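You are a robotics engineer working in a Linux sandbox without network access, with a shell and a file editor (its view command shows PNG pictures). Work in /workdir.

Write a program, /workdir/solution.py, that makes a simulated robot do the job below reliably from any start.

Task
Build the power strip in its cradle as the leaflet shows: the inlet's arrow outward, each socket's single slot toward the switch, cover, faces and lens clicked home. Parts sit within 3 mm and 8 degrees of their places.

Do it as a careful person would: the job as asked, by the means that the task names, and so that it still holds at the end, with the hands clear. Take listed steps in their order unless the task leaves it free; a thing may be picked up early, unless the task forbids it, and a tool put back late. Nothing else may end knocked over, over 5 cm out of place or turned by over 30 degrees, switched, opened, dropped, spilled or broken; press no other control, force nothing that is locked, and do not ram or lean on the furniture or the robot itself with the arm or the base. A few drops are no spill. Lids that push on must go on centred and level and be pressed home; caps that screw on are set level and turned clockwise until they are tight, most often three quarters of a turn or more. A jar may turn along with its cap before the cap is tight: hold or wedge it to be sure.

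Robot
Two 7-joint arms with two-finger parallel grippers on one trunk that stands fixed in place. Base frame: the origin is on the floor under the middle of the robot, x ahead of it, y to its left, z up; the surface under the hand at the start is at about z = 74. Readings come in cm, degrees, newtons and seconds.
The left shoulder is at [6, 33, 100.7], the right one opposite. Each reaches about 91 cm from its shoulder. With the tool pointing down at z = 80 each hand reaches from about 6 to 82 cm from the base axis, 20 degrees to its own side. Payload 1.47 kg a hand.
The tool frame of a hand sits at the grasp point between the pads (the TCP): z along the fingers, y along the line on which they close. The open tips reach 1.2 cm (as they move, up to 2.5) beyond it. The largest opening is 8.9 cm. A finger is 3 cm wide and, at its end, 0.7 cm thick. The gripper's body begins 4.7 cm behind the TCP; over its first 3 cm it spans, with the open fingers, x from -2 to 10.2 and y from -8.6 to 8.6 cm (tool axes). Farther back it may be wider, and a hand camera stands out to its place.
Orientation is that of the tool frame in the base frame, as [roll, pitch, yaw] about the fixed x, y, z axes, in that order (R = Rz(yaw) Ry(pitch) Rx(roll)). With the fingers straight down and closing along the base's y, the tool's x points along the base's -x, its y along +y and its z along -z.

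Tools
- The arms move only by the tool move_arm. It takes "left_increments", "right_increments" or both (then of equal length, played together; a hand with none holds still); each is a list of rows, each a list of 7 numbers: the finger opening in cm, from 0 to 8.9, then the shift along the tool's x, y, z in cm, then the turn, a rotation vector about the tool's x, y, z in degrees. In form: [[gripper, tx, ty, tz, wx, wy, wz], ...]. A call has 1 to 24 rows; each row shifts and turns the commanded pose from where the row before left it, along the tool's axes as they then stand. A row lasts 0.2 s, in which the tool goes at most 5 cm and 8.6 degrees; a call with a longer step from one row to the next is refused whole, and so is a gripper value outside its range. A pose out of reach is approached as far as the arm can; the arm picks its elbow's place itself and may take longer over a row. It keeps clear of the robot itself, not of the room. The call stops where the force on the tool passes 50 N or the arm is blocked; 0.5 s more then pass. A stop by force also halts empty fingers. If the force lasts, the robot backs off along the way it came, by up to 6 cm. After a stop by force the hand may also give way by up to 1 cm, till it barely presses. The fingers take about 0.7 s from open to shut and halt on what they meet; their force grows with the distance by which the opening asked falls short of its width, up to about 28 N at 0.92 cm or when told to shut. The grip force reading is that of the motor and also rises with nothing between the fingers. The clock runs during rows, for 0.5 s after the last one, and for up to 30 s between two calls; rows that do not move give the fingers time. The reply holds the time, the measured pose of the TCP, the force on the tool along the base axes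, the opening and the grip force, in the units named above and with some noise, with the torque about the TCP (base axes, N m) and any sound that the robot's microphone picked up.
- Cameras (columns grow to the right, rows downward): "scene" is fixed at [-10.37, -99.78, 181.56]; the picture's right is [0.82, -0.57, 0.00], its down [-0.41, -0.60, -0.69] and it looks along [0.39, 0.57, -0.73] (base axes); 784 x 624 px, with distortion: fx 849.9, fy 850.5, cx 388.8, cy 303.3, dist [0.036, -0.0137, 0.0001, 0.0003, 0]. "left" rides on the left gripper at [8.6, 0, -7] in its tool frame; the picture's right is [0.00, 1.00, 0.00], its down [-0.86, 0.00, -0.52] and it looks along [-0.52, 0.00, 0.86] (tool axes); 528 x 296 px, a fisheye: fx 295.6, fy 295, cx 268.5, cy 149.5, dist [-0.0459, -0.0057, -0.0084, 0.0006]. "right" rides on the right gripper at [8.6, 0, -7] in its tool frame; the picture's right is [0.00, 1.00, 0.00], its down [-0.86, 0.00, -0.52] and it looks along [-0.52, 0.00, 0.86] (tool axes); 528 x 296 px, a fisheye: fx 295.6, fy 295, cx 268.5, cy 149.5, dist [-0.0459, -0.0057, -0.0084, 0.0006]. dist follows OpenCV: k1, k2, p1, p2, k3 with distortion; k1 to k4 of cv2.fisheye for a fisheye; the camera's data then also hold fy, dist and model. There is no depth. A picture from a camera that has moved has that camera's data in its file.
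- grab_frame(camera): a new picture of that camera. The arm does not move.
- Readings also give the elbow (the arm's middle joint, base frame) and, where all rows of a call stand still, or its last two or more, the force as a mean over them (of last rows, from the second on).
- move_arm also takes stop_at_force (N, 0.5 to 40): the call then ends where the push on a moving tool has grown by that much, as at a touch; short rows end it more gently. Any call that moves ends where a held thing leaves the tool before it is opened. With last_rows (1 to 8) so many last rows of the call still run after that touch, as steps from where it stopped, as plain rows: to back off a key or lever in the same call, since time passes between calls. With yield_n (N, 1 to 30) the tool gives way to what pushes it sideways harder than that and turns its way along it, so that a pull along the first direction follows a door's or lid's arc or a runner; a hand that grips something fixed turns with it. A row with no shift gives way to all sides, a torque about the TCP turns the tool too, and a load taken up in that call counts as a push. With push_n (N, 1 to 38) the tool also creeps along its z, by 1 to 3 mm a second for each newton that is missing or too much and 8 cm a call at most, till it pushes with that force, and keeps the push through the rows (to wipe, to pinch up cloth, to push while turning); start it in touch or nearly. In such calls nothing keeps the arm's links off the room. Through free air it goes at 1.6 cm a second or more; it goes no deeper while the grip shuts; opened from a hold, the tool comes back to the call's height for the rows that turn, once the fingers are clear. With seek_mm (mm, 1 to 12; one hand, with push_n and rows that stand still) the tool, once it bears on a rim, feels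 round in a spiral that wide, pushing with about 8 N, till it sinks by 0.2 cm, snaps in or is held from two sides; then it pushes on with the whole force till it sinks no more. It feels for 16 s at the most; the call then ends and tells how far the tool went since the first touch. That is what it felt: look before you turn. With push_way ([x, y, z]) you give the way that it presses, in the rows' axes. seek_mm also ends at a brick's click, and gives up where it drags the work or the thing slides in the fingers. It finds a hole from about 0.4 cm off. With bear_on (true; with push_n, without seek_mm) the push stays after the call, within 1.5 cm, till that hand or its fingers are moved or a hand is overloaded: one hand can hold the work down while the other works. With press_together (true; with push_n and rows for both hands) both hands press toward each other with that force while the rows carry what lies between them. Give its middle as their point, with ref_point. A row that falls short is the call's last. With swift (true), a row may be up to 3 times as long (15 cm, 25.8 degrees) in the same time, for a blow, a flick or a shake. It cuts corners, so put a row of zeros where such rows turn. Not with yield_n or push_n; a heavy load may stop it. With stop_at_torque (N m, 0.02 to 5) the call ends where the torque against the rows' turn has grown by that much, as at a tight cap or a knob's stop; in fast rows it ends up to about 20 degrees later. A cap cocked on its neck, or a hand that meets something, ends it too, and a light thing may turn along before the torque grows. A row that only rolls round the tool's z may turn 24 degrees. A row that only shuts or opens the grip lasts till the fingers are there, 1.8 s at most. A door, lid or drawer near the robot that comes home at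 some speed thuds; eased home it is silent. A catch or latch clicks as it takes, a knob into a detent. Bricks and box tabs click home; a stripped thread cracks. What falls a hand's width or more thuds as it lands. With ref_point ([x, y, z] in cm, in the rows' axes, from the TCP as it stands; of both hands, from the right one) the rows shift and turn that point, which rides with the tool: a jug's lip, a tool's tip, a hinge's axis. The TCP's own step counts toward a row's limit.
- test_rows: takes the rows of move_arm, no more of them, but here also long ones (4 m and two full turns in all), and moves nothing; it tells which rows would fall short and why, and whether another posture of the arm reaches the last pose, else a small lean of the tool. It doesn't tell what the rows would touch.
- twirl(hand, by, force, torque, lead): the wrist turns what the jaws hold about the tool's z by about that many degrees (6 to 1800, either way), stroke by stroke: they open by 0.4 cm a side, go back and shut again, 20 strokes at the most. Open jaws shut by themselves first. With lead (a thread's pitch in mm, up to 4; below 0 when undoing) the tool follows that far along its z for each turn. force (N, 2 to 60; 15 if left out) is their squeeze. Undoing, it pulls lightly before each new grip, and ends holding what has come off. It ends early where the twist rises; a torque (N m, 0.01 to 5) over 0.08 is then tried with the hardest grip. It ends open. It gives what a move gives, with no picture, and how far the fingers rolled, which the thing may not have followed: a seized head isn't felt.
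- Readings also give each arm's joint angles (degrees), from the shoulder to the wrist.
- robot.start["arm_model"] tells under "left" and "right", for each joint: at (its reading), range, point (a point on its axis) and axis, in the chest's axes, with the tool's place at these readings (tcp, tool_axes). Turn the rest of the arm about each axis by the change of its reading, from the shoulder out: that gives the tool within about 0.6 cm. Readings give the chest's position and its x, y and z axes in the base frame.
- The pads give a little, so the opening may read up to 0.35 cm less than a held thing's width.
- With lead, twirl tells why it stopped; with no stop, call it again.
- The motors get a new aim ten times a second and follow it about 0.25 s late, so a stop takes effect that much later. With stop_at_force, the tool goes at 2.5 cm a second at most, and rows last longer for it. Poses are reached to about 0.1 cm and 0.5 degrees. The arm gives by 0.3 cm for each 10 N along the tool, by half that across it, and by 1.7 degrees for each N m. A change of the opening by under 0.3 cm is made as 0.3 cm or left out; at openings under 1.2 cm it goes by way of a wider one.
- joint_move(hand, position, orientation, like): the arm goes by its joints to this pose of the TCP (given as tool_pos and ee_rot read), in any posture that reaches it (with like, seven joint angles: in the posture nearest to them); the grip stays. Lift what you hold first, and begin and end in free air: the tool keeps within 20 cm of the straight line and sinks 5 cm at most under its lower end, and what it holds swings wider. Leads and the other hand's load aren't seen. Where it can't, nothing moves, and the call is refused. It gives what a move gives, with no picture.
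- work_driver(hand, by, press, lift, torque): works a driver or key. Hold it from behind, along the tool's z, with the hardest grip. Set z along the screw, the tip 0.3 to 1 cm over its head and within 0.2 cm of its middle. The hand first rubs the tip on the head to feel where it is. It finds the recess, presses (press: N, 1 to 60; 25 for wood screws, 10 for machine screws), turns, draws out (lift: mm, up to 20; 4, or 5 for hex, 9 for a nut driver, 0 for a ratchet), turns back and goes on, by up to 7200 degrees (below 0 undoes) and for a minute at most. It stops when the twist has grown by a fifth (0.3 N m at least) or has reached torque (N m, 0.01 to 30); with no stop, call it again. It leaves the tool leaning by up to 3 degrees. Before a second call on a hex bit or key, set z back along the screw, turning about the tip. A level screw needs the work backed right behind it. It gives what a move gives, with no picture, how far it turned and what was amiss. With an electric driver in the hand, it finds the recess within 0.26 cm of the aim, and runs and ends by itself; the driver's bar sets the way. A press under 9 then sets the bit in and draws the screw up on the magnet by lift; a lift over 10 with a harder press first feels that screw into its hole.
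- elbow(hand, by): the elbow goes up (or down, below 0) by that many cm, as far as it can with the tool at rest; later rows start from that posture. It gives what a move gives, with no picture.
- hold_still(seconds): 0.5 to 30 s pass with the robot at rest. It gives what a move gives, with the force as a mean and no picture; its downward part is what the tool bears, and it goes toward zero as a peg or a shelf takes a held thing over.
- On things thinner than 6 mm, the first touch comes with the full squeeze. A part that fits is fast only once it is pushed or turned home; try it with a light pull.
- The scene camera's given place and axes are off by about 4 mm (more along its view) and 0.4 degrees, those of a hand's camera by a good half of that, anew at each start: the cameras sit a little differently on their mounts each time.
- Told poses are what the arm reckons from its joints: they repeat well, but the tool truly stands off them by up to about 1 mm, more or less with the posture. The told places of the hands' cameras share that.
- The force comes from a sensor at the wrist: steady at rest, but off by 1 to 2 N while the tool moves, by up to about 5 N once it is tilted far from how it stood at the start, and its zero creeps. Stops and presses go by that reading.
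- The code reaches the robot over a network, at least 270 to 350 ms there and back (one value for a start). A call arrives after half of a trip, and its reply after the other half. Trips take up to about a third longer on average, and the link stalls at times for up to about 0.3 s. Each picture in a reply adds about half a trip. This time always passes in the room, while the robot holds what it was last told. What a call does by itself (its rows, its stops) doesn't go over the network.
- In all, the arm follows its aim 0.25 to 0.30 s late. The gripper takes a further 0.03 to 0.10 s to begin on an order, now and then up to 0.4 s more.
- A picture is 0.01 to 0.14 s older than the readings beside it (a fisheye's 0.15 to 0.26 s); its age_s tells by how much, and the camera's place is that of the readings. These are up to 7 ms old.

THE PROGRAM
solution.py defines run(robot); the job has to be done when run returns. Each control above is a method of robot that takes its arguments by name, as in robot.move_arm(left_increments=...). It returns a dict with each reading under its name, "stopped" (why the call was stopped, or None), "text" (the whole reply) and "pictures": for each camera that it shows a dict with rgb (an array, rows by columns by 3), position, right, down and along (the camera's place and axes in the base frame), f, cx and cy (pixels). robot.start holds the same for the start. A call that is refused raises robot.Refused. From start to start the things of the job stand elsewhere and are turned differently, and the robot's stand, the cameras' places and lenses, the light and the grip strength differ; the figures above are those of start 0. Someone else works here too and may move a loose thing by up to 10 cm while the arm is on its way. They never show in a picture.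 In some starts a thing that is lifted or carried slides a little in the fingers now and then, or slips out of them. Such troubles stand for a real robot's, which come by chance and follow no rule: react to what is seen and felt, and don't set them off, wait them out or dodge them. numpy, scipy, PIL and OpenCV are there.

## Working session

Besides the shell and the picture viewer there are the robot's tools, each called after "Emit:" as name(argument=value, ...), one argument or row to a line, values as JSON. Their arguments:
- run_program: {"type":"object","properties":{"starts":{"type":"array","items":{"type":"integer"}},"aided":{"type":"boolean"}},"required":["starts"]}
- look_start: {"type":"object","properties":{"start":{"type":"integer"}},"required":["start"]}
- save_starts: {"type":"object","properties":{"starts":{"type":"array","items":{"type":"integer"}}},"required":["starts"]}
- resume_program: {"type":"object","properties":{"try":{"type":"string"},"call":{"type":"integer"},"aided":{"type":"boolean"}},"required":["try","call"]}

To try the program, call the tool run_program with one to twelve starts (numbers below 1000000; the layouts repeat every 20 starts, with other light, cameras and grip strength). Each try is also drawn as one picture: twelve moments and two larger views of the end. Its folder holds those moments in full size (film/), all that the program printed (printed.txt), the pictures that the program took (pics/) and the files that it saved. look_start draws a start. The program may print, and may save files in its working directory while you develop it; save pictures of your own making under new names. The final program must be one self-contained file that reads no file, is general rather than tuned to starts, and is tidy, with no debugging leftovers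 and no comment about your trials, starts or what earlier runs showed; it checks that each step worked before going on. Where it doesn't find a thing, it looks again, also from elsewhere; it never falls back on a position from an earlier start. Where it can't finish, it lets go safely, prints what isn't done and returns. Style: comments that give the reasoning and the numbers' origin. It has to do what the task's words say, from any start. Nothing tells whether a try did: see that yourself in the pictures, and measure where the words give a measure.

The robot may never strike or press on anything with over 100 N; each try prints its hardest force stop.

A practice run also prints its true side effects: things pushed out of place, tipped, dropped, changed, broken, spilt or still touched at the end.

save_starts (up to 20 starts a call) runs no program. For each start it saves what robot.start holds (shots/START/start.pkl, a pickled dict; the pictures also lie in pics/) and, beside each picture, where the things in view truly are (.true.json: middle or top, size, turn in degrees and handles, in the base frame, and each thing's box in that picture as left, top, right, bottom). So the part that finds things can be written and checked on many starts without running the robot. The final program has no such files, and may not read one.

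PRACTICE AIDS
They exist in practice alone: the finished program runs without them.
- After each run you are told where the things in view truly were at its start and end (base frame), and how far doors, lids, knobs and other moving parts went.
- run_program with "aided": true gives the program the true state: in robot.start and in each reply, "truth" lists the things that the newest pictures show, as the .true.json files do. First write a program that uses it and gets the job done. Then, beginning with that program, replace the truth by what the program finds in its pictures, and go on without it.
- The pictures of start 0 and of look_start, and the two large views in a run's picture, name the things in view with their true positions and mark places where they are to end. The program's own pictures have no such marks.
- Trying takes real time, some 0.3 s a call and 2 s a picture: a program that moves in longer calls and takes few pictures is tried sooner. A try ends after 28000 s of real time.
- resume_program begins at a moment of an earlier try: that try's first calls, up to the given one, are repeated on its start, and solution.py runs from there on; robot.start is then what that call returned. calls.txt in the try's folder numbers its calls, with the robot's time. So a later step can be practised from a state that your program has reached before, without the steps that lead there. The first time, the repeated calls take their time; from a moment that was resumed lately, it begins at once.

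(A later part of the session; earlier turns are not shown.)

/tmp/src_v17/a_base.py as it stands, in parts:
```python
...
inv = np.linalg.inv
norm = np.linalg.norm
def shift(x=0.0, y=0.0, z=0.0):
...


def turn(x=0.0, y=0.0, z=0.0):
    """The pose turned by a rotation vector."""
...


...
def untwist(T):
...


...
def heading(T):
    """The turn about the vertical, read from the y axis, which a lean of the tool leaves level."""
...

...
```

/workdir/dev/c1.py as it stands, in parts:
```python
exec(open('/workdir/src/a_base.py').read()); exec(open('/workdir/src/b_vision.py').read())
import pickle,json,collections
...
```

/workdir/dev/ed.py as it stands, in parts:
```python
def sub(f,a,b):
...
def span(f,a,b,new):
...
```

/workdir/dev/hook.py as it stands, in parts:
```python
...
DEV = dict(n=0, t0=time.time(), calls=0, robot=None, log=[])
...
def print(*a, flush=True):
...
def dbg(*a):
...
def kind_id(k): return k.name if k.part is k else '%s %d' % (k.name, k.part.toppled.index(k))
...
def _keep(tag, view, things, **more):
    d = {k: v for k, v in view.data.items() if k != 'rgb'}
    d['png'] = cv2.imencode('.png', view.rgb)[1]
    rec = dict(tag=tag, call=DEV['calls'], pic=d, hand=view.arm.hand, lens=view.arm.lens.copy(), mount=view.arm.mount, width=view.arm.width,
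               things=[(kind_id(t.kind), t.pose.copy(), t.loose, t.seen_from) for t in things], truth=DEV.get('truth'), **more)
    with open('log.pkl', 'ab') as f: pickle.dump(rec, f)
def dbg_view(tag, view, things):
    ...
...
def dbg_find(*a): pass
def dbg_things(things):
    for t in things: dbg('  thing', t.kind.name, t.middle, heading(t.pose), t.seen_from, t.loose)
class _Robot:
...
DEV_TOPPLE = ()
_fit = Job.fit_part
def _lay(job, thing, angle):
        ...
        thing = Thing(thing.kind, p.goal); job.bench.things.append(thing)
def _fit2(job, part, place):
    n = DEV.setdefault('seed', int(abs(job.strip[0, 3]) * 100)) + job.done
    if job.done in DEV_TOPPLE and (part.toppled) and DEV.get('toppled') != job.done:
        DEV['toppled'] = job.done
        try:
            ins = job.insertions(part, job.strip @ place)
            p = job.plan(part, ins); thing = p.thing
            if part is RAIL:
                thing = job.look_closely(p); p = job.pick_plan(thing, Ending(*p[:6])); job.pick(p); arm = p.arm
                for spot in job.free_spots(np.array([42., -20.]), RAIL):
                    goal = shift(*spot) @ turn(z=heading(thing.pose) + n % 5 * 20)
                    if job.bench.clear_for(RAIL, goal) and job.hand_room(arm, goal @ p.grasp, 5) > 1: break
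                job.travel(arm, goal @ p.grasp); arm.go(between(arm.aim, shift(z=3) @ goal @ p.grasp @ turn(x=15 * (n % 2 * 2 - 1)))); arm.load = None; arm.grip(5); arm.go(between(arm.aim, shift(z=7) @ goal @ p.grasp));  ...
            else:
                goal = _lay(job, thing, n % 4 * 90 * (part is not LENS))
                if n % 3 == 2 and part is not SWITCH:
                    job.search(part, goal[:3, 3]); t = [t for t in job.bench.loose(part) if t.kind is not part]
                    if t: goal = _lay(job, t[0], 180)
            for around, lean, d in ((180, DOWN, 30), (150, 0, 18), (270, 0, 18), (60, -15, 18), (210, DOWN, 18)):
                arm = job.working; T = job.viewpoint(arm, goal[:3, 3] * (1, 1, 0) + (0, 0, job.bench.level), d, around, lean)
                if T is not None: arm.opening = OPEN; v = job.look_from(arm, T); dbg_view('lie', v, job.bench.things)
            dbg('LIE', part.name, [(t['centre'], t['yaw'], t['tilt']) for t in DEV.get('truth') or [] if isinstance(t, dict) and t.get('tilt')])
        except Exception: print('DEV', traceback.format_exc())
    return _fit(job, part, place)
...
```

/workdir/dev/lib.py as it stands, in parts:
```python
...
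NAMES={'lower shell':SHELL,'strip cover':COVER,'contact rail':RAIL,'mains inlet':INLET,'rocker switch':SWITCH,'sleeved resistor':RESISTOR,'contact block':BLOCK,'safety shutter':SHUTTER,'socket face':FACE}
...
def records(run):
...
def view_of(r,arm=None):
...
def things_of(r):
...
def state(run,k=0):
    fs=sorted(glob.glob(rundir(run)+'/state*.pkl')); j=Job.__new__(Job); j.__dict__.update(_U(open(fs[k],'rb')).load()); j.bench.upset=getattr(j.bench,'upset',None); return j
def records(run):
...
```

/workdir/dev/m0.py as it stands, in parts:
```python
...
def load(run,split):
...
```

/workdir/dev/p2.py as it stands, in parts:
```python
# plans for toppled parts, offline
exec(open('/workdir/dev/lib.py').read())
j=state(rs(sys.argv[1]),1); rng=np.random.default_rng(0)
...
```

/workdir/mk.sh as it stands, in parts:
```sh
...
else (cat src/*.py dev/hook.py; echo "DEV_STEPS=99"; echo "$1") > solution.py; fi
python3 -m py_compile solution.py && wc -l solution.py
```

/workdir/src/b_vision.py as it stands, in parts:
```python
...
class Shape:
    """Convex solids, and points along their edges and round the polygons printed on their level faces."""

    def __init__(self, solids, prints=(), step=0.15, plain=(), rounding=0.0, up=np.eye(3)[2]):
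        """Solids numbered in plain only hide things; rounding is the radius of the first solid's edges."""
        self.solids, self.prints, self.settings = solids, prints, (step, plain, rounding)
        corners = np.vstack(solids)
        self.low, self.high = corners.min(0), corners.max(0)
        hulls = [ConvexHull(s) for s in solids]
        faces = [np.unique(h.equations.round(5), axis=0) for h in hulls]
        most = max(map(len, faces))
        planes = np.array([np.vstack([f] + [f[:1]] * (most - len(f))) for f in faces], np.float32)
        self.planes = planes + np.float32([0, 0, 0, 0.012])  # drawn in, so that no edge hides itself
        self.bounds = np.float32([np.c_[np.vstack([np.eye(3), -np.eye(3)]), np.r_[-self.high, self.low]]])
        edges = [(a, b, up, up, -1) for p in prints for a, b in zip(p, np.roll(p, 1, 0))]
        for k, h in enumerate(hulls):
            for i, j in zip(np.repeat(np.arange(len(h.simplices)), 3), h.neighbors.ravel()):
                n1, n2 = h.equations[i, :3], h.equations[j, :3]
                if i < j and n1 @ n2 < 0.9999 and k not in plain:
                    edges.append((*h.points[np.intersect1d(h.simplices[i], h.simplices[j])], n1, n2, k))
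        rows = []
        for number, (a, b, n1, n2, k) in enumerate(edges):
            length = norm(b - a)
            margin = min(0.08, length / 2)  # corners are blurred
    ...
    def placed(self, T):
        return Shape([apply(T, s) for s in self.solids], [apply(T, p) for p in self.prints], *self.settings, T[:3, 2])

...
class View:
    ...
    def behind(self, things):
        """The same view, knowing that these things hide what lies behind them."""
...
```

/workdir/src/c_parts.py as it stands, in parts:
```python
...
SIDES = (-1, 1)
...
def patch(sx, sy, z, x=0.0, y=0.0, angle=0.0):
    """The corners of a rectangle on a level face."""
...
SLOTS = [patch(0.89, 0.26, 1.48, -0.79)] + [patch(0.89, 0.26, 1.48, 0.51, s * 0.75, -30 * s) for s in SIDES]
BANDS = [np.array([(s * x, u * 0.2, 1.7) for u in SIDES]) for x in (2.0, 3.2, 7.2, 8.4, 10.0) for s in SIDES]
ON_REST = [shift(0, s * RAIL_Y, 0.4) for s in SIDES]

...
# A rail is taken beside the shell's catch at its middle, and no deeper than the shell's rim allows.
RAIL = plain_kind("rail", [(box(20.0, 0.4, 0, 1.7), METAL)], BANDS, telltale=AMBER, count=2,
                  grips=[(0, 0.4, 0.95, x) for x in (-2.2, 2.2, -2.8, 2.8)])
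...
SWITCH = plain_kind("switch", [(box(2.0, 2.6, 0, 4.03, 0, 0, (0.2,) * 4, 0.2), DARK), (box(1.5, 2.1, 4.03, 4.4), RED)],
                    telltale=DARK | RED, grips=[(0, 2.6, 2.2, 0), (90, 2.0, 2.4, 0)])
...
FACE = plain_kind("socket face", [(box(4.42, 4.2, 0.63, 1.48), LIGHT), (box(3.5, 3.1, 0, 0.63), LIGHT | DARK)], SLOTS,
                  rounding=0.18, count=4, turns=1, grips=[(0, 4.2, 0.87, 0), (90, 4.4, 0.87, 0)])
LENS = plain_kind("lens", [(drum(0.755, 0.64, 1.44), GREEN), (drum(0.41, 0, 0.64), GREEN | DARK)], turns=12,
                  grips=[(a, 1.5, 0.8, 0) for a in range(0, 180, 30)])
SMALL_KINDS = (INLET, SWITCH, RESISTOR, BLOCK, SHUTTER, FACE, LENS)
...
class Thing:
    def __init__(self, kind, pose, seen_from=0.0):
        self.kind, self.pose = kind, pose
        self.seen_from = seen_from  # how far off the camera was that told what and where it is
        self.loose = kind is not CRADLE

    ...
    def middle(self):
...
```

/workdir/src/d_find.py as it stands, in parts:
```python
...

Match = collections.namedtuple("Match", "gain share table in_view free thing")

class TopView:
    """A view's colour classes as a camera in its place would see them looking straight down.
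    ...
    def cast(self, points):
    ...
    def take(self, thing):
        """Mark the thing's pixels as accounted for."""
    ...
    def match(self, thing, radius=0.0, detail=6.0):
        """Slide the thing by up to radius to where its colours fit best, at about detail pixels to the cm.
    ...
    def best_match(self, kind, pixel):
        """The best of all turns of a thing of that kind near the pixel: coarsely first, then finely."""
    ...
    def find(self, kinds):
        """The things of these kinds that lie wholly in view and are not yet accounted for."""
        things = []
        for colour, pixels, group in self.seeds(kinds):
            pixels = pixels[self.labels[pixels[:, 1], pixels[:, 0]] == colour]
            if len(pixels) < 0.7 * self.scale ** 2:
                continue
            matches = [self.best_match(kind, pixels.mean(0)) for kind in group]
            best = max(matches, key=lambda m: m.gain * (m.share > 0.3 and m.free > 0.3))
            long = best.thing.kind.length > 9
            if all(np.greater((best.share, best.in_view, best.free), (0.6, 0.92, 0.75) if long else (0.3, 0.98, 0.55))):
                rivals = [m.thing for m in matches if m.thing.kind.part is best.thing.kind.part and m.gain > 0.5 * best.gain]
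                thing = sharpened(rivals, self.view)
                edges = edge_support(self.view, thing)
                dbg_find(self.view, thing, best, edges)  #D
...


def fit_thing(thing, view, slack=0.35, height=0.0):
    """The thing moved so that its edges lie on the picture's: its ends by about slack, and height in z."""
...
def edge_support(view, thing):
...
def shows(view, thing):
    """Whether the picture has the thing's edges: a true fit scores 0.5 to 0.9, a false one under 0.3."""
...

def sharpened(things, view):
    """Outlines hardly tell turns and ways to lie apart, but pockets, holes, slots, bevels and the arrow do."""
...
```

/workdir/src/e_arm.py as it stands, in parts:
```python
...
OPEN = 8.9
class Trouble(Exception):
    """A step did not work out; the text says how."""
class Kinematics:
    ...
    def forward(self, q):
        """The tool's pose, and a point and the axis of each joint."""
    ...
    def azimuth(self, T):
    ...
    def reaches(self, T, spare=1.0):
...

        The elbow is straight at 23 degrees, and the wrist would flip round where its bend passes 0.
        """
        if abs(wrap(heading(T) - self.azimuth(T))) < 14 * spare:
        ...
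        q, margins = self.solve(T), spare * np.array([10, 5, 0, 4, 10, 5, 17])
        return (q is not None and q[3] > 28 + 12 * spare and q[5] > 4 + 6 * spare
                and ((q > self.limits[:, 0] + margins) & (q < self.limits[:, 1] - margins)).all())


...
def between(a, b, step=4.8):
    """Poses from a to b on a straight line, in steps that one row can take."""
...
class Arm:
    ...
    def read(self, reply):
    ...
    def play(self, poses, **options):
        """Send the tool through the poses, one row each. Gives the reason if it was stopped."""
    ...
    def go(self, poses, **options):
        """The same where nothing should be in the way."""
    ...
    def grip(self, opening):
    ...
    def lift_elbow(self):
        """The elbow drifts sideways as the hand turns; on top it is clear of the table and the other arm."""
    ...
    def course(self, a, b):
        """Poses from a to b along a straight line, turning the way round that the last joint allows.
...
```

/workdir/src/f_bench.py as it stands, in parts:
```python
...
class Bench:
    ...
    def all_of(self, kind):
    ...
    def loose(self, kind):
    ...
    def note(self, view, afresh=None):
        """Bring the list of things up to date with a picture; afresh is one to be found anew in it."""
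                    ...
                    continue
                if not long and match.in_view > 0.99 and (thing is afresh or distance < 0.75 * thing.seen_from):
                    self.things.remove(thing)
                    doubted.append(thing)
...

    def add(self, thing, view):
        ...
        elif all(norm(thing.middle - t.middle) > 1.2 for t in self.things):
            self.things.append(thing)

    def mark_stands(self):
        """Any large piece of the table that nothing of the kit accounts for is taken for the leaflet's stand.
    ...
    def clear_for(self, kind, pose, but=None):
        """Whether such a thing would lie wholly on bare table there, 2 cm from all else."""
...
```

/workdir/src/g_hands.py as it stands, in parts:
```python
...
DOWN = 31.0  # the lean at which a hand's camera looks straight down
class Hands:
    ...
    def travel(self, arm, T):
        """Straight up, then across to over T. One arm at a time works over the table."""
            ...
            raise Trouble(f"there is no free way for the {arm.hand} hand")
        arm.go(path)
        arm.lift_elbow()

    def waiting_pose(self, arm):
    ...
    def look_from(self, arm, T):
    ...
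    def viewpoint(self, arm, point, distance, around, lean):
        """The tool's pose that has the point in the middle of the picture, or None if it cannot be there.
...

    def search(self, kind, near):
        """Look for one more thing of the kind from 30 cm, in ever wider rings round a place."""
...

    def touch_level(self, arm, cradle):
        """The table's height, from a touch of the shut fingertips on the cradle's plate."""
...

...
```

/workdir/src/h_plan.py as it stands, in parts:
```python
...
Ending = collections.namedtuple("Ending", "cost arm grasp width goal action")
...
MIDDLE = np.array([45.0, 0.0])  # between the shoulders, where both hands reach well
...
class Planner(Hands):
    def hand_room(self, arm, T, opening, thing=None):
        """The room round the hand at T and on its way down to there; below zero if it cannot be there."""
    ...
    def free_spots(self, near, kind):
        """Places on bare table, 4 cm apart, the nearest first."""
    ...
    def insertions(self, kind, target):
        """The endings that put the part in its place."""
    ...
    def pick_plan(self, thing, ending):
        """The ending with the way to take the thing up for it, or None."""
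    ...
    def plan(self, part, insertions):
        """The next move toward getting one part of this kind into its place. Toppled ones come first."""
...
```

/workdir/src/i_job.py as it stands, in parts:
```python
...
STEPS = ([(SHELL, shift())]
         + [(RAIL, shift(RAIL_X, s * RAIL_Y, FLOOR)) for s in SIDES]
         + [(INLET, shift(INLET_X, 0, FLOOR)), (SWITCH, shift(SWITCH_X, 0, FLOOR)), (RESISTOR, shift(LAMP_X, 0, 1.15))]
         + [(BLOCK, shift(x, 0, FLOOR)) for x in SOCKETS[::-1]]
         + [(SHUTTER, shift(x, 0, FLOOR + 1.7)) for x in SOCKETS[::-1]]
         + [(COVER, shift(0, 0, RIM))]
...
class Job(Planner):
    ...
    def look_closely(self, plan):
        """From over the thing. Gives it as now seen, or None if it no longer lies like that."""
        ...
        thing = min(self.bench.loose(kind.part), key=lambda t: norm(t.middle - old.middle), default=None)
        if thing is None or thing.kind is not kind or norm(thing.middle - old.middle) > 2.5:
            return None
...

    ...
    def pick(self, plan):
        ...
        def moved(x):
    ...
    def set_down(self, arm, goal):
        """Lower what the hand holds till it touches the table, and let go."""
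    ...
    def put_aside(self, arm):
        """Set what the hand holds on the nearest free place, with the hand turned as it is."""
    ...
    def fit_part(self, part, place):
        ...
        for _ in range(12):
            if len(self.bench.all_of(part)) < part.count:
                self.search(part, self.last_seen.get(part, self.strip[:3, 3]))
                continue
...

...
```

View /tmp/a.png

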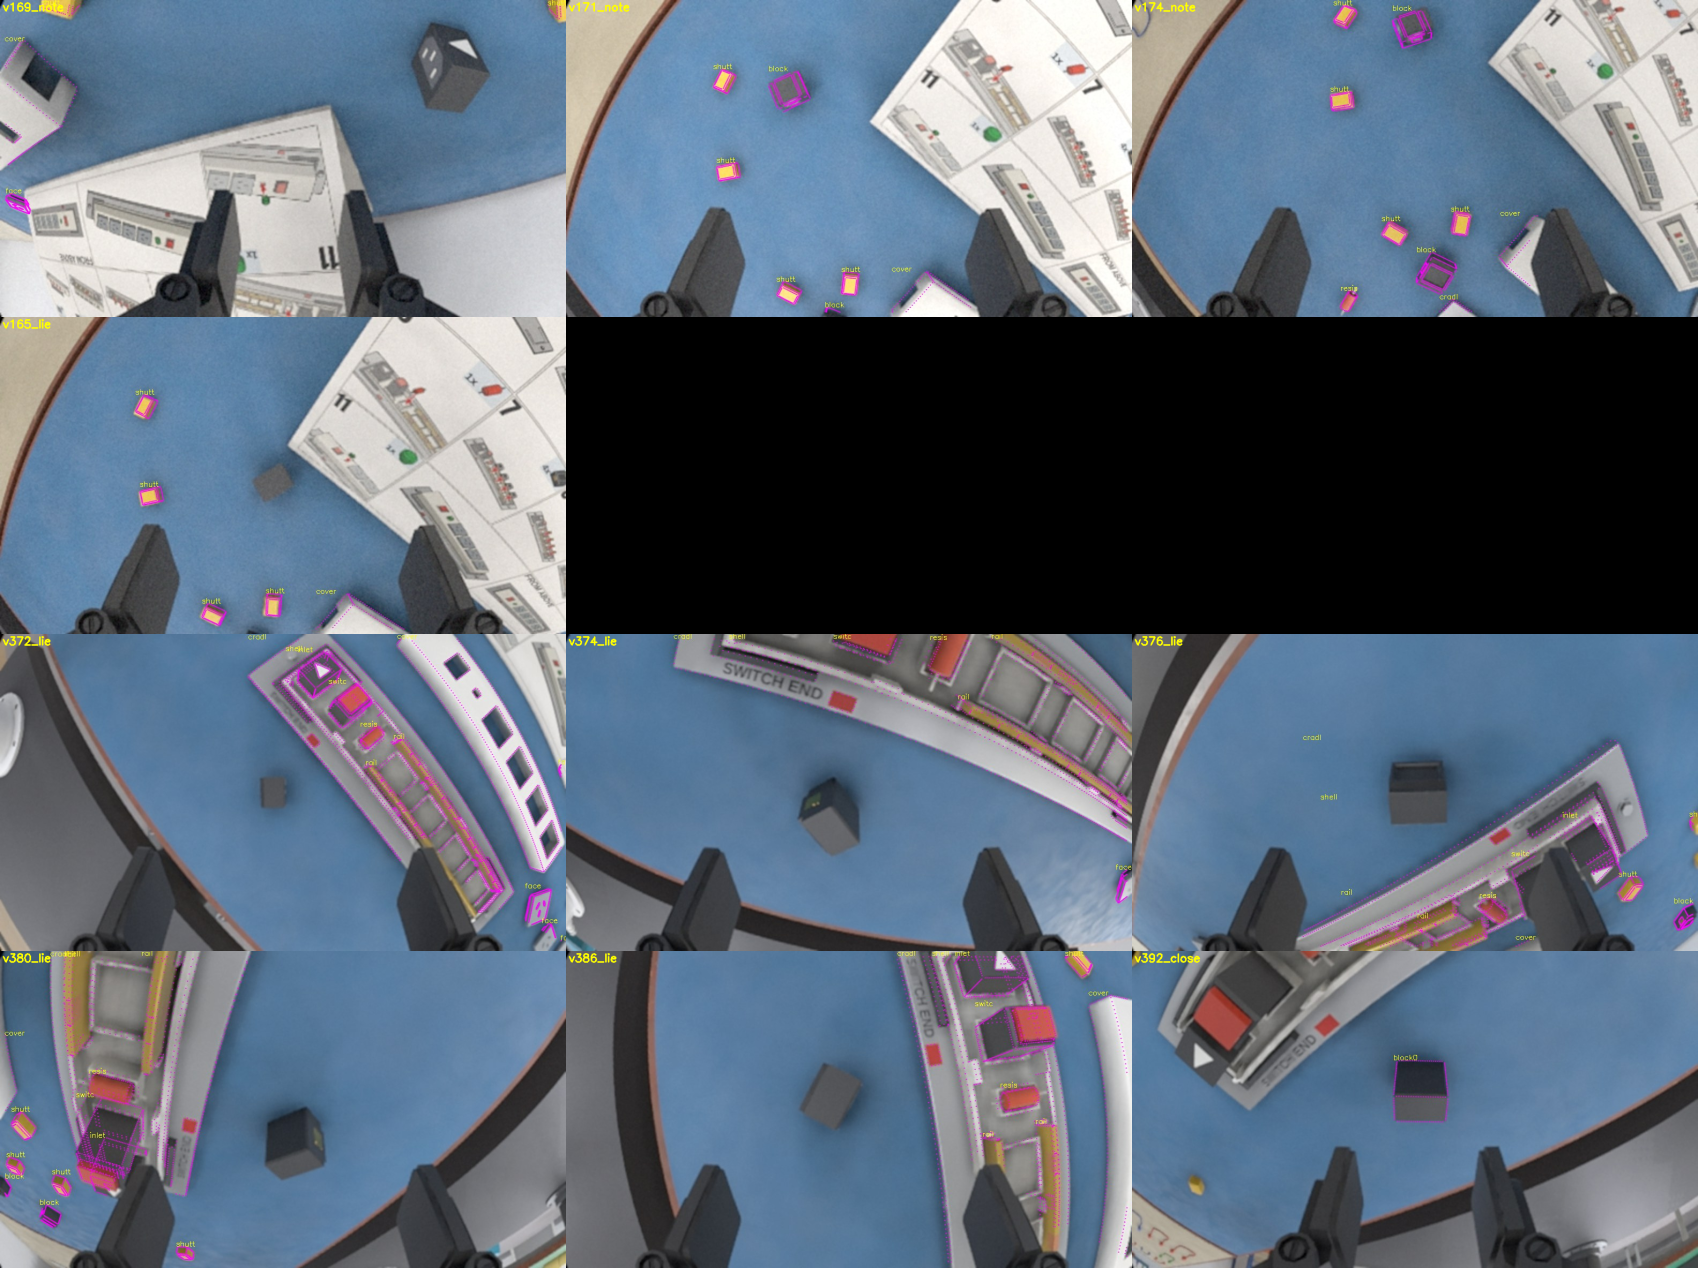

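```bash
cd /workdir && cat > /tmp/e.py <<'E'
exec(open('/workdir/dev/ed.py').read())
f='src/b_vision.py'
sub(f,''', rounding=0.0, up=np.eye(3)[2]):''',''', rounding=0.0):''')
sub(f,'''*self.settings, T[:3, 2])''','''*self.settings)''')
sub(f,'''round the polygons printed on their level faces.''','''round the polygons printed on the first one.''')
sub(f,'''        edges = [(a, b, up, up, -1) for p in prints for a, b in zip(p, np.roll(p, 1, 0))]
''','''        edges = []
        for p in prints:
            out = faces[0][np.argmax(faces[0] @ np.append(p.mean(0), 1)), :3]
            edges += [(a, b, out, out, -1) for a, b in zip(p, np.roll(p, 1, 0))]
''')
f='src/c_parts.py'
sub(f,'''BANDS = [np.array([(s * x, u * 0.2, 1.7) for u in SIDES]) for x in (2.0, 3.2, 7.2, 8.4, 10.0) for s in SIDES]
''','''COPPER = [patch(1.2, 0.4, 1.7, x) for x in (-7.8, -2.6, 2.6, 7.8)]  # over a rail's top edge, 0.9 cm down its sides
COPPER += [patch(1.2, 0.9, s * 0.2, x, 1.25)[:, [0, 2, 1]] for x in (-7.8, -2.6, 2.6, 7.8) for s in SIDES]
''')
sub(f,"METAL)], BANDS,","METAL)], COPPER,")
sub(f,'''        self.seen_from = seen_from  # how far off the camera was that told what and where it is
''','''        self.seen_from = seen_from  # how far off the camera was that told what it is; 0 if that is certain
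        self.doubtful = False  # found where a part that may have toppled is missing
''')
f='src/d_find.py'
sub(f,'''                rivals = [m.thing for m in matches if m.thing.kind.part is best.thing.kind.part and m.gain > 0.5 * best.gain]
                thing = sharpened(rivals, self.view)
''','''                thing = sharpened([best.thing], [self.view])
''')
span(f,'def sharpened',None,'''def sharpened(things, views):
    """The likeliest of the things in its likeliest turn, fitted to the first view.

    Outlines hardly tell turns and ways to lie apart, but pockets, holes, slots, bevels and the arrow do.
    """
    tries = []
    for thing in things:
        for angle in range(0, 360 // thing.kind.turns, 180 if thing.kind.length > 9 else 90):
            first = fit_thing(Thing(thing.kind, thing.moved([0, 0, 0, 0, 0, angle]), thing.seen_from), views[0])
            fits = [first] + [fit_thing(first, view) for view in views[1:]]
            tries.append((sum((edge_support(*pair) - NO_EDGE).sum() for pair in zip(views, fits)), first))
    dbg_tries(tries, views)  #D
    return max(tries, key=lambda pair: pair[0])[1]
''')
sub(f,'''Match = collections''','''NO_EDGE = 0.2  # support under this speaks against an edge
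Match = collections''')
f='src/e_arm.py'
sub(f,'''        return (q is not None and q[3] > 28 + 12 * spare and q[5] > 4 + 6 * spare
                and ((q > self.limits[:, 0] + margins) & (q < self.limits[:, 1] - margins)).all())
''','''        if q is None or (q < self.limits[:, 0] + margins).any() or (q > self.limits[:, 1] - margins).any():
            return False
        wrist = self.forward(q)[1][5] - self.shoulder * (1, 0, 0)
        return q[3] > 28 + 12 * spare and q[5] > 4 + 6 * spare and (wrist[0] > 11 + 3 * spare or abs(wrist[1]) > 52)
''')
sub(f,'''and the wrist would flip round where its bend passes 0.
''','''and the wrist would flip round where its bend passes 0. The
        robot halts a wrist that comes within some 9 cm of the line through its shoulders.
''')
f='src/f_bench.py'
sub(f,'''                if not long and match.in_view > 0.99 and (thing is afresh or distance < 0.75 * thing.seen_from):
''','''                if not long and match.in_view > 0.99 and distance < (9 if thing is afresh else 0.75) * thing.seen_from:
''')
sub(f,'''            self.things.append(thing)

''','''            thing.doubtful = bool(self.upset and self.upset.toppled and self.upset.telltale & thing.kind.telltale)
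            self.things.append(thing)

    def identify(self, thing, views):
        """Put in the thing's place what pictures from all round show it to be, if anything."""
        self.things.remove(thing)
        top = TopView(views[0], self.level)
        for other in self.things:
            top.take(other)
        kinds = [k for k in [*SMALL_KINDS, RAIL, *self.upset.toppled]
                 if k.telltale & self.upset.telltale and (k.length > 9) == (thing.kind.length > 9)]
        guesses = [Thing(k, top.best_match(k, top.cast(thing.middle)).thing.pose) for k in kinds]
        best = sharpened(guesses or [Thing(thing.kind, thing.pose)], [view.behind(self.things) for view in views])
        for v in views: dbg_view("identify", v, [best])  #D
        if shows(views[0].behind(self.things), best):
            self.things.append(best)

''')
f='src/g_hands.py'
sub(f,'''        arm.go(path)
        arm.lift_elbow()
''','''        start = arm.aim
        stopped = arm.play(path)
        arm.lift_elbow()
        if stopped:
            arm.go(arm.course(arm.aim, start))
            raise Trouble(f"the {arm.hand} hand was stopped: {stopped}")
''')
span(f,'    def search(','    def touch_level','''    def look_at(self, point, distance, yaws, leans):
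        """A picture with the point in its middle, by the nearer hand if it can; None if neither can."""
        arms = sorted(self.arms, key=lambda a: norm(a.kinematics.shoulder - point) - 15 * (a is self.working))
        for arm, lean, yaw in itertools.product(arms, leans, yaws):
            T = self.viewpoint(arm, point, distance, yaw - arm.kinematics.azimuth(shift(*point)), lean)
            if T is not None:
                arm.opening = OPEN
                return self.look_from(arm, T)
        return None

    def resolve_doubts(self):
        """From one side a toppled part may be a plain box, so it is looked at over all four corners."""
        for thing in [t for t in self.bench.things if t.doubtful]:
            yaws = sorted((heading(thing.pose) + np.array([45, 135, 225, 315])) % 360)
            views = [self.look_at(thing.middle, 18 + 6 * (thing.kind.length > 9), [yaw], (-10, 5, 20)) for yaw in yaws]
            thing.doubtful = False
            if any(views):
                self.bench.identify(thing, list(filter(None, views)))

    def search(self, kind, near):
        """Look for one more thing of the kind from 30 cm, in ever wider rings round a place."""
        known, self.bench.upset = len(self.bench.all_of(kind)), kind
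        grid = [np.array([x, y]) for x in (32, 50, 68, 82) for y in range(-70, 71, 20)]
        spots = [near[:2] + step for step in ((0, 0), (-8, 0), (8, 0))]
        for spot in spots + sorted(grid, key=lambda spot: norm(spot - near[:2])):
            view = self.look_at(np.append(spot, self.bench.level), 30 + 8 * (kind.length > 9),
                                (180, 150, 210, 120, 240, 60, 300), (DOWN, 0, 55))
            if view:
                self.bench.note(view)
                self.resolve_doubts()
            if len(self.bench.all_of(kind)) > known:
                return
        raise Trouble(f"no {kind.name} was found")

''')
f='src/i_job.py'
sub(f,'''            if len(self.bench.all_of(part)) < part.count:
''','''            self.resolve_doubts()
            if len(self.bench.all_of(part)) < part.count:
''')
sub(f,'''        if thing is None or thing.kind is not kind or''','''        if thing is None or thing.kind is not kind or thing.doubtful or''')
f='dev/hook.py'
sub(f,"def dbg_find(*a): pass","""def dbg_find(*a): pass
def dbg_tries(tries, views):
    if len(views) > 1: dbg('IDENTIFY', len(views), ['%s %.0f: %.0f' % (kind_id(t.kind), heading(t.pose), s) for s, t in sorted(tries, key=lambda p: -p[0])[:3]])""")
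sub(f,"truth=DEV.get('truth'),","truth=DEV.get('truth'), expect=DEV.get('expect'),")
span(f,"def _fit2",None,'''def _verdict(job, part):
    if DEV.get('expect') is not None:
        E = DEV['expect']; t = min(job.bench.loose(part), key=lambda t: norm(t.middle - E[:3, 3])); P = t.pose @ t.kind.lie
        err = min(norm(untwist(inv(P) @ E @ turn(z=360 * i / part.turns))[3:]) for i in range(part.turns))
        dbg('VERDICT', part.name, kind_id(t.kind), 'RIGHT' if err < 35 else 'WRONG', round(err), [(u['centre'], u['yaw'], u['tilt']) for u in DEV.get('truth') or [] if norm(np.array(u['centre']) - t.middle) < 1.5])
_set = Job.set_down
def _set2(job, arm, goal):
    DEV['expect'] = goal @ arm.load[0].kind.lie; _set(job, arm, goal)
Job.set_down = _set2
def _drop_rail(job, n):
    p = job.plan(RAIL, job.insertions(RAIL, job.strip @ STEPS[1][1])); thing = job.look_closely(p); p = job.pick_plan(thing, Ending(*p[:6])); job.pick(p); arm = p.arm
    for spot in job.free_spots(np.array([42., -20.]), RAIL):
        goal = shift(*spot) @ turn(z=heading(thing.pose) + n % 5 * 20)
        if job.bench.clear_for(RAIL, goal) and job.hand_room(arm, goal @ p.grasp, 5) > 1: break
    job.travel(arm, goal @ p.grasp); arm.go(between(arm.aim, shift(z=3) @ goal @ p.grasp @ turn(x=15 * (n % 2 * 2 - 1)))); arm.load = None; arm.grip(5); arm.go(between(arm.aim, shift(z=7) @ goal @ p.grasp)); job.last_seen[RAIL] = goal[:3, 3]
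def _stock(job, part):
    job.resolve_doubts()
    while len(job.bench.all_of(part)) < part.count: job.search(part, job.last_seen[part])
    _verdict(job, part)
def _fit2(job, part, place):
    n = DEV.setdefault('seed', int(abs(job.strip[0, 3]) * 100)) + job.done
    if job.done in DEV_TOPPLE and (part.toppled) and DEV.get('toppled') != job.done:
        DEV['toppled'] = job.done
        try:
            if part is RAIL: _drop_rail(job, n)
            else:
                things = sorted(job.bench.loose(part), key=lambda t: -norm(t.middle[:2] - MIDDLE)); _lay(job, things[0], n % 4 * 90 * (part is not LENS)); _stock(job, part)
                t = [t for t in job.bench.loose(part) if t.kind is not part]
                if t and (n % 3 == 2 or part in (FACE, LENS) and n % 2) and part is not SWITCH: _lay(job, t[0], 180); _stock(job, part)
                for _ in range(8):
                    if all(t.kind is part for t in job.bench.loose(part)): break
                    p = job.plan(part, []); dbg('PLAN', kind_id(p.thing.kind), p.action, p.arm.hand, p.thing.middle); t = job.look_closely(p); p = t and job.pick_plan(t, Ending(*p[:6]))
                    if p:
                        job.pick(p); job.set_down(p.arm, p.goal)
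                        if p.action == 'set down': job.bench.things.append(Thing(t.kind, p.goal))
                    _stock(job, part)
        except Exception:
            print('DEV', traceback.format_exc())
            if job.working.load: job.put_aside(job.working)
    DEV['expect'] = None
    if DEV_NOFIT and job.done > 2: return
    return _fit(job, part, place)
DEV_NOFIT = False
Job.fit_part = _fit2
''')
open('/workdir/dev/lib.py','a').write('def dbg_tries(*a): pass\n')
E
python3 /tmp/e.py; sed -i "s/j.bench.upset=getattr(j.bench,'upset',None)/j.bench.upset=None; [setattr(t,'doubtful',False) for t in j.bench.things]/" dev/lib.py; cat > /tmp/q.py <<'E'
exec(open('/workdir/dev/lib.py').read())
def dbg_tries(tries, views): print('   ',len(views), ['%s %.0f: %.0f' % (kind_id(t.kind), heading(t.pose), s) for s, t in sorted(tries, key=lambda p: -p[0])[:4]])
for run in ((18,7),(18,8),(18,9)):
    R=[r for r in records(run) if r['tag']=='lie']; groups=[]
    for r in R:
        if groups and r['call']-groups[-1][-1]['call']<9: groups[-1].append(r)
        else: groups.append([r])
    for g in groups:
        tr=[t for t in g[-1]['truth'] if t['tilt']==90]
        if not tr: continue
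        tr=tr[0]; part=NAMES[tr['name']]; b=Bench(state(run).bench.level); b.things=things_of(g[0]); b.upset=part; print(run,part.name,tr['centre'],tr['yaw'])
        k=part.toppled[0]; t=Thing(k,shift(*tr['centre'][:2],b.level)); b.things.append(t); t0=time.process_time()
        b.identify(t,[view_of(r) for r in (g[1:] or g)]); print('    %.1fs'%(time.process_time()-t0))
E
OMP_NUM_THREADS=1 python3 /tmp/q.py
```

```text
(18, 7) rail [36.0, -32.1, 74.2] 41.0
    2 ['toppled rail 0 -139: 293', 'toppled rail 0 41: 269', 'rail 41: 81']
    0.5s
(18, 7) inlet [44.0, 20.0, 75.5] -96.0
    4 ['toppled inlet 3 -5: 344', 'toppled inlet 1 -5: 326', 'toppled inlet 4 85: 321', 'toppled inlet 4 -95: 321']
    5.2s
(18, 7) switch [31.7, 8.1, 75.0] 177.0
    4 ['toppled switch 0 -2: 494', 'toppled switch 0 178: 334', 'toppled switch 1 -2: 175', 'toppled switch 1 179: 95']
    3.7s
(18, 7) contact block [31.9, 0.0, 75.5] -142.0
    4 ['toppled contact block 0 37: 434', 'toppled contact block 0 -141: 262', 'toppled contact block 1 39: 183', 'switch 36: 162']
    3.6s
(18, 7) contact block [59.9, 8.1, 75.3] 5.0
    4 ['toppled contact block 1 -85: 435', 'toppled contact block 1 95: 228', 'toppled contact block 0 -83: 182', 'toppled contact block 0 96: 158']
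    3.7s
(18, 8) rail [60.0, -52.1, 74.2] 59.0
    4 ['toppled rail 0 -121: 523', 'toppled rail 0 59: 458', 'rail 59: 191']
    0.8s
(18, 8) switch [43.7, 16.1, 75.0] 172.0
    4 ['toppled switch 0 -7: 483', 'toppled switch 0 173: 330', 'contact block -8: 61', 'contact block 82: 53']
    3.8s
(18, 8) contact block [32.0, 0.2, 75.5] -38.0
    4 ['toppled contact block 0 -38: 278', 'toppled contact block 0 141: 207', 'inlet 142: 100', 'toppled contact block 1 -38: 87']
    3.6s
(18, 9) rail [64.0, -55.9, 74.2] 73.0
    4 ['toppled rail 0 73: 616', 'toppled rail 0 -107: 519', 'rail 73: 203']
    0.7s
(18, 9) inlet [68.0, 12.0, 75.5] 66.0
    1 ['toppled inlet 3 156: 42', 'toppled inlet 1 156: 42', 'toppled inlet 4 -114: 42', 'toppled inlet 1 -24: 42']
    1.0s
```

```bash
cd /workdir && ls && cat mk.sh && wc -l src/* && cat dev/hook.py
```

```text
__pycache__
dev
mk.sh
pics
res.sh
runs
shots
solution.py
src
start0
#!/bin/bash
# dev build: mk.sh [extra python line]; final build: mk.sh final
cd /workdir
if [ "$1" = final ]; then cat src/*.py | grep -v '  #D$' | sed 's/#F //' > solution.py
else (cat src/*.py dev/hook.py; echo "DEV_STEPS=99"; echo "$1") > solution.py; fi
python3 -m py_compile solution.py && wc -l solution.py
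   62 src/a_base.py
  286 src/b_vision.py
  182 src/c_parts.py
  212 src/d_find.py
  188 src/e_arm.py
  121 src/f_bench.py
  194 src/g_hands.py
  157 src/h_plan.py
  338 src/i_job.py
 1740 total


import pickle, time, traceback
np.set_printoptions(precision=2, suppress=True, linewidth=220)
DEV = dict(n=0, t0=time.time(), calls=0, robot=None, log=[])
_print = print
def print(*a, flush=True):
    with open('log.txt', 'a') as f: _print(*a, file=f)
def dbg(*a):
    print('[%d]' % DEV['calls'], *[round(float(x), 2) if isinstance(x, (float, np.floating)) else x for x in a], flush=True)
def dbg_move(arm, rows, options):
    off = np.r_[(arm.pose - arm.aim)[:3, 3], untwist(arm.pose @ inv(arm.aim))[3:]]
    extra = {k: v for k, v in arm.reply.items() if not k.startswith(('left', 'right', 'chest', 'stopped in')) and k not in ('truth', 'text', 'time_s', 'stopped', 'pictures')}
    print('    .%d' % DEV['calls'], arm.hand[0], len(rows), options or '', arm.pose[:3, 3], 'off', off, 'F', arm.force, 'w', arm.width, 'J', arm.joints[[2, 3, 6]].round(), (arm.reply['stopped'] or '').replace('the force on the tool changed by as much as was asked; the commanded pose now lies on the row\'s line, as far along as the tool got','F'), extra or '', flush=True)
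def _draw(view, sets, tag, labels=()):
    k = 2
    im = cv2.resize((255 * (view.rgb / 255.) ** .7).astype(np.uint8), None, fx=k, fy=k, interpolation=cv2.INTER_CUBIC)
    for n, uv in enumerate(sets):
        for u in uv: cv2.circle(im, tuple(int(round(a * 16)) for a in (u + .5) * k - .5), 7, (255, 0, 255) if n == 0 or labels else (0, 255, 0), -1, cv2.LINE_AA, 4)
        if labels and len(uv): cv2.putText(im, labels[n], tuple(int(a) for a in uv.min(0) * k), 0, .45, (255, 255, 0), 1)
    cv2.imwrite('v%03d_%s.jpg' % (DEV['calls'], tag), im[..., ::-1], [cv2.IMWRITE_JPEG_QUALITY, 88])
def kind_id(k): return k.name if k.part is k else '%s %d' % (k.name, k.part.toppled.index(k))
ALL_KINDS = {kind_id(k): k for p in list(globals().values()) if isinstance(p, Kind) for k in [p] + p.toppled}
def _keep(tag, view, things, **more):
    d = {k: v for k, v in view.data.items() if k != 'rgb'}
    d['png'] = cv2.imencode('.png', view.rgb)[1]
    rec = dict(tag=tag, call=DEV['calls'], pic=d, hand=view.arm.hand, lens=view.arm.lens.copy(), mount=view.arm.mount, width=view.arm.width,
               things=[(kind_id(t.kind), t.pose.copy(), t.loose, t.seen_from) for t in things], truth=DEV.get('truth'), expect=DEV.get('expect'), **more)
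    with open('log.pkl', 'ab') as f: pickle.dump(rec, f)
def dbg_view(tag, view, things):
    _draw(view, [seen_edges(view, t.kind.shape, inv(view.pose) @ t.pose)[2] for t in things], tag, [t.kind.name.split()[-1][:5] + kind_id(t.kind)[-1] * (t.kind.part is not t.kind) for t in things])
    _keep(tag, view, things)
def dbg_terms(tag, view, terms, x):
    _draw(view, [seen_edges(v, s, p(x))[2] for v, s, p in terms], tag)
    job = DEV['job']
    _keep(tag, view, job.bench.things, load=view.arm.load and (kind_id(view.arm.load[0].kind), view.arm.load[1]))
def dbg_find(*a): pass
def dbg_tries(tries, views):
    if len(views) > 1: dbg('IDENTIFY', len(views), ['%s %.0f: %.0f' % (kind_id(t.kind), heading(t.pose), s) for s, t in sorted(tries, key=lambda p: -p[0])[:3]])
def dbg_things(things):
    for t in things: dbg('  thing', t.kind.name, t.middle, heading(t.pose), t.seen_from, t.loose)
class _Robot:
    def __init__(s, r): s._r = r; s.start = r.start; s.Refused = r.Refused
    def __getattr__(s, n):
        f = getattr(s._r, n)
        def g(**k):
            DEV['calls'] += 1
            r = f(**k)
            if 'truth' in r and n == 'grab_frame': DEV['truth'] = r['truth']
            return r
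        return g
import io, base64
class _P(pickle.Pickler):
    def persistent_id(s, o):
        if isinstance(o, _Robot): return 'robot'
        if isinstance(o, Kind): return 'kind:' + kind_id(o)
        if o is DEV['robot'].Refused: return 'refused'
        if isinstance(o, type) and o.__module__ == Job.__module__: return 'cls:' + o.__name__
class _U(pickle.Unpickler):
    def persistent_load(s, i):
        if i == 'robot': return DEV['robot']
        if i[:4] == 'cls:': return globals()[i[4:]]
        if i == 'refused': return DEV['robot'].Refused
        return ALL_KINDS[i[5:]]
def dbg_state(job):
    with open('state%04d.pkl' % DEV['calls'], 'wb') as f: _P(f).dump(job.__dict__)
    dbg('STATE step', job.done, 'time', max(a.reply['time_s'] for a in job.arms))
RESUME = None
_run = run
_init = Job.__init__
def _init2(self, robot):
    DEV['job'] = self; DEV['robot'] = robot
    if RESUME:
        import zlib
        self.__dict__.update(_U(io.BytesIO(zlib.decompress(base64.b64decode(RESUME[1])))).load()); DEV['calls'] = RESUME[0]
    else: _init(self, robot)
Job.__init__ = _init2
def run(robot):
    try: _run(_Robot(robot))
    except Exception: print(traceback.format_exc())
    _print('real', round(time.time() - DEV['t0']), 'cpu', round(time.process_time()), 'steps', DEV['job'].done, [l.strip()[:70] for l in open('log.txt') if 'TROUBLE' in l or 'Not done' in l or 'Error' in l][:8])

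# ---- test of righting: lay parts over on purpose before their step
DEV_TOPPLE = ()
_fit = Job.fit_part
def _lay(job, thing, angle):
    k = copy.copy(thing.kind); k.grips = [(angle, k.size[1 - angle // 90 % 2], max(.25, k.size[2] - 2), 0)]
    E = job.tippings(k)
    for _ in range(4):
        p = job.direct_plan(thing, E) or job.relay_plan(thing, E)
        thing = job.look_closely(p); p = job.pick_plan(thing, Ending(*p[:6]))
        job.pick(p); job.set_down(p.arm, p.goal)
        if p.action == 'tip': return p.goal
        thing = Thing(thing.kind, p.goal); job.bench.things.append(thing)
def _verdict(job, part):
    if DEV.get('expect') is not None:
        E = DEV['expect']; t = min(job.bench.loose(part), key=lambda t: norm(t.middle - E[:3, 3])); P = t.pose @ t.kind.lie
        err = min(norm(untwist(inv(P) @ E @ turn(z=360 * i / part.turns))[3:]) for i in range(part.turns))
        dbg('VERDICT', part.name, kind_id(t.kind), 'RIGHT' if err < 35 else 'WRONG', round(err), [(u['centre'], u['yaw'], u['tilt']) for u in DEV.get('truth') or [] if norm(np.array(u['centre']) - t.middle) < 1.5])
_set = Job.set_down
def _set2(job, arm, goal):
    DEV['expect'] = goal @ arm.load[0].kind.lie; _set(job, arm, goal)
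Job.set_down = _set2
def _drop_rail(job, n):
    p = job.plan(RAIL, job.insertions(RAIL, job.strip @ STEPS[1][1])); thing = job.look_closely(p); p = job.pick_plan(thing, Ending(*p[:6])); job.pick(p); arm = p.arm
    for spot in job.free_spots(np.array([42., -20.]), RAIL):
        goal = shift(*spot) @ turn(z=heading(thing.pose) + n % 5 * 20)
        if job.bench.clear_for(RAIL, goal) and job.hand_room(arm, goal @ p.grasp, 5) > 1: break
    job.travel(arm, goal @ p.grasp); arm.go(between(arm.aim, shift(z=3) @ goal @ p.grasp @ turn(x=15 * (n % 2 * 2 - 1)))); arm.load = None; arm.grip(5); arm.go(between(arm.aim, shift(z=7) @ goal @ p.grasp)); job.last_seen[RAIL] = goal[:3, 3]
def _stock(job, part):
    job.resolve_doubts()
    while len(job.bench.all_of(part)) < part.count: job.search(part, job.last_seen[part])
    _verdict(job, part)
def _fit2(job, part, place):
    n = DEV.setdefault('seed', int(abs(job.strip[0, 3]) * 100)) + job.done
    if job.done in DEV_TOPPLE and (part.toppled) and DEV.get('toppled') != job.done:
        DEV['toppled'] = job.done
        try:
            if part is RAIL: _drop_rail(job, n)
            else:
                things = sorted(job.bench.loose(part), key=lambda t: -norm(t.middle[:2] - MIDDLE)); _lay(job, things[0], n % 4 * 90 * (part is not LENS)); _stock(job, part)
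                t = [t for t in job.bench.loose(part) if t.kind is not part]
                if t and (n % 3 == 2 or part in (FACE, LENS) and n % 2) and part is not SWITCH: _lay(job, t[0], 180); _stock(job, part)
                for _ in range(8):
                    if all(t.kind is part for t in job.bench.loose(part)): break
                    p = job.plan(part, []); dbg('PLAN', kind_id(p.thing.kind), p.action, p.arm.hand, p.thing.middle); t = job.look_closely(p); p = t and job.pick_plan(t, Ending(*p[:6]))
                    if p:
                        job.pick(p); job.set_down(p.arm, p.goal)
                        if p.action == 'set down': job.bench.things.append(Thing(t.kind, p.goal))
                    _stock(job, part)
        except Exception:
            print('DEV', traceback.format_exc())
            if job.working.load: job.put_aside(job.working)
    DEV['expect'] = None
    if DEV_NOFIT and job.done > 2: return
    return _fit(job, part, place)
DEV_NOFIT = False
Job.fit_part = _fit2
```

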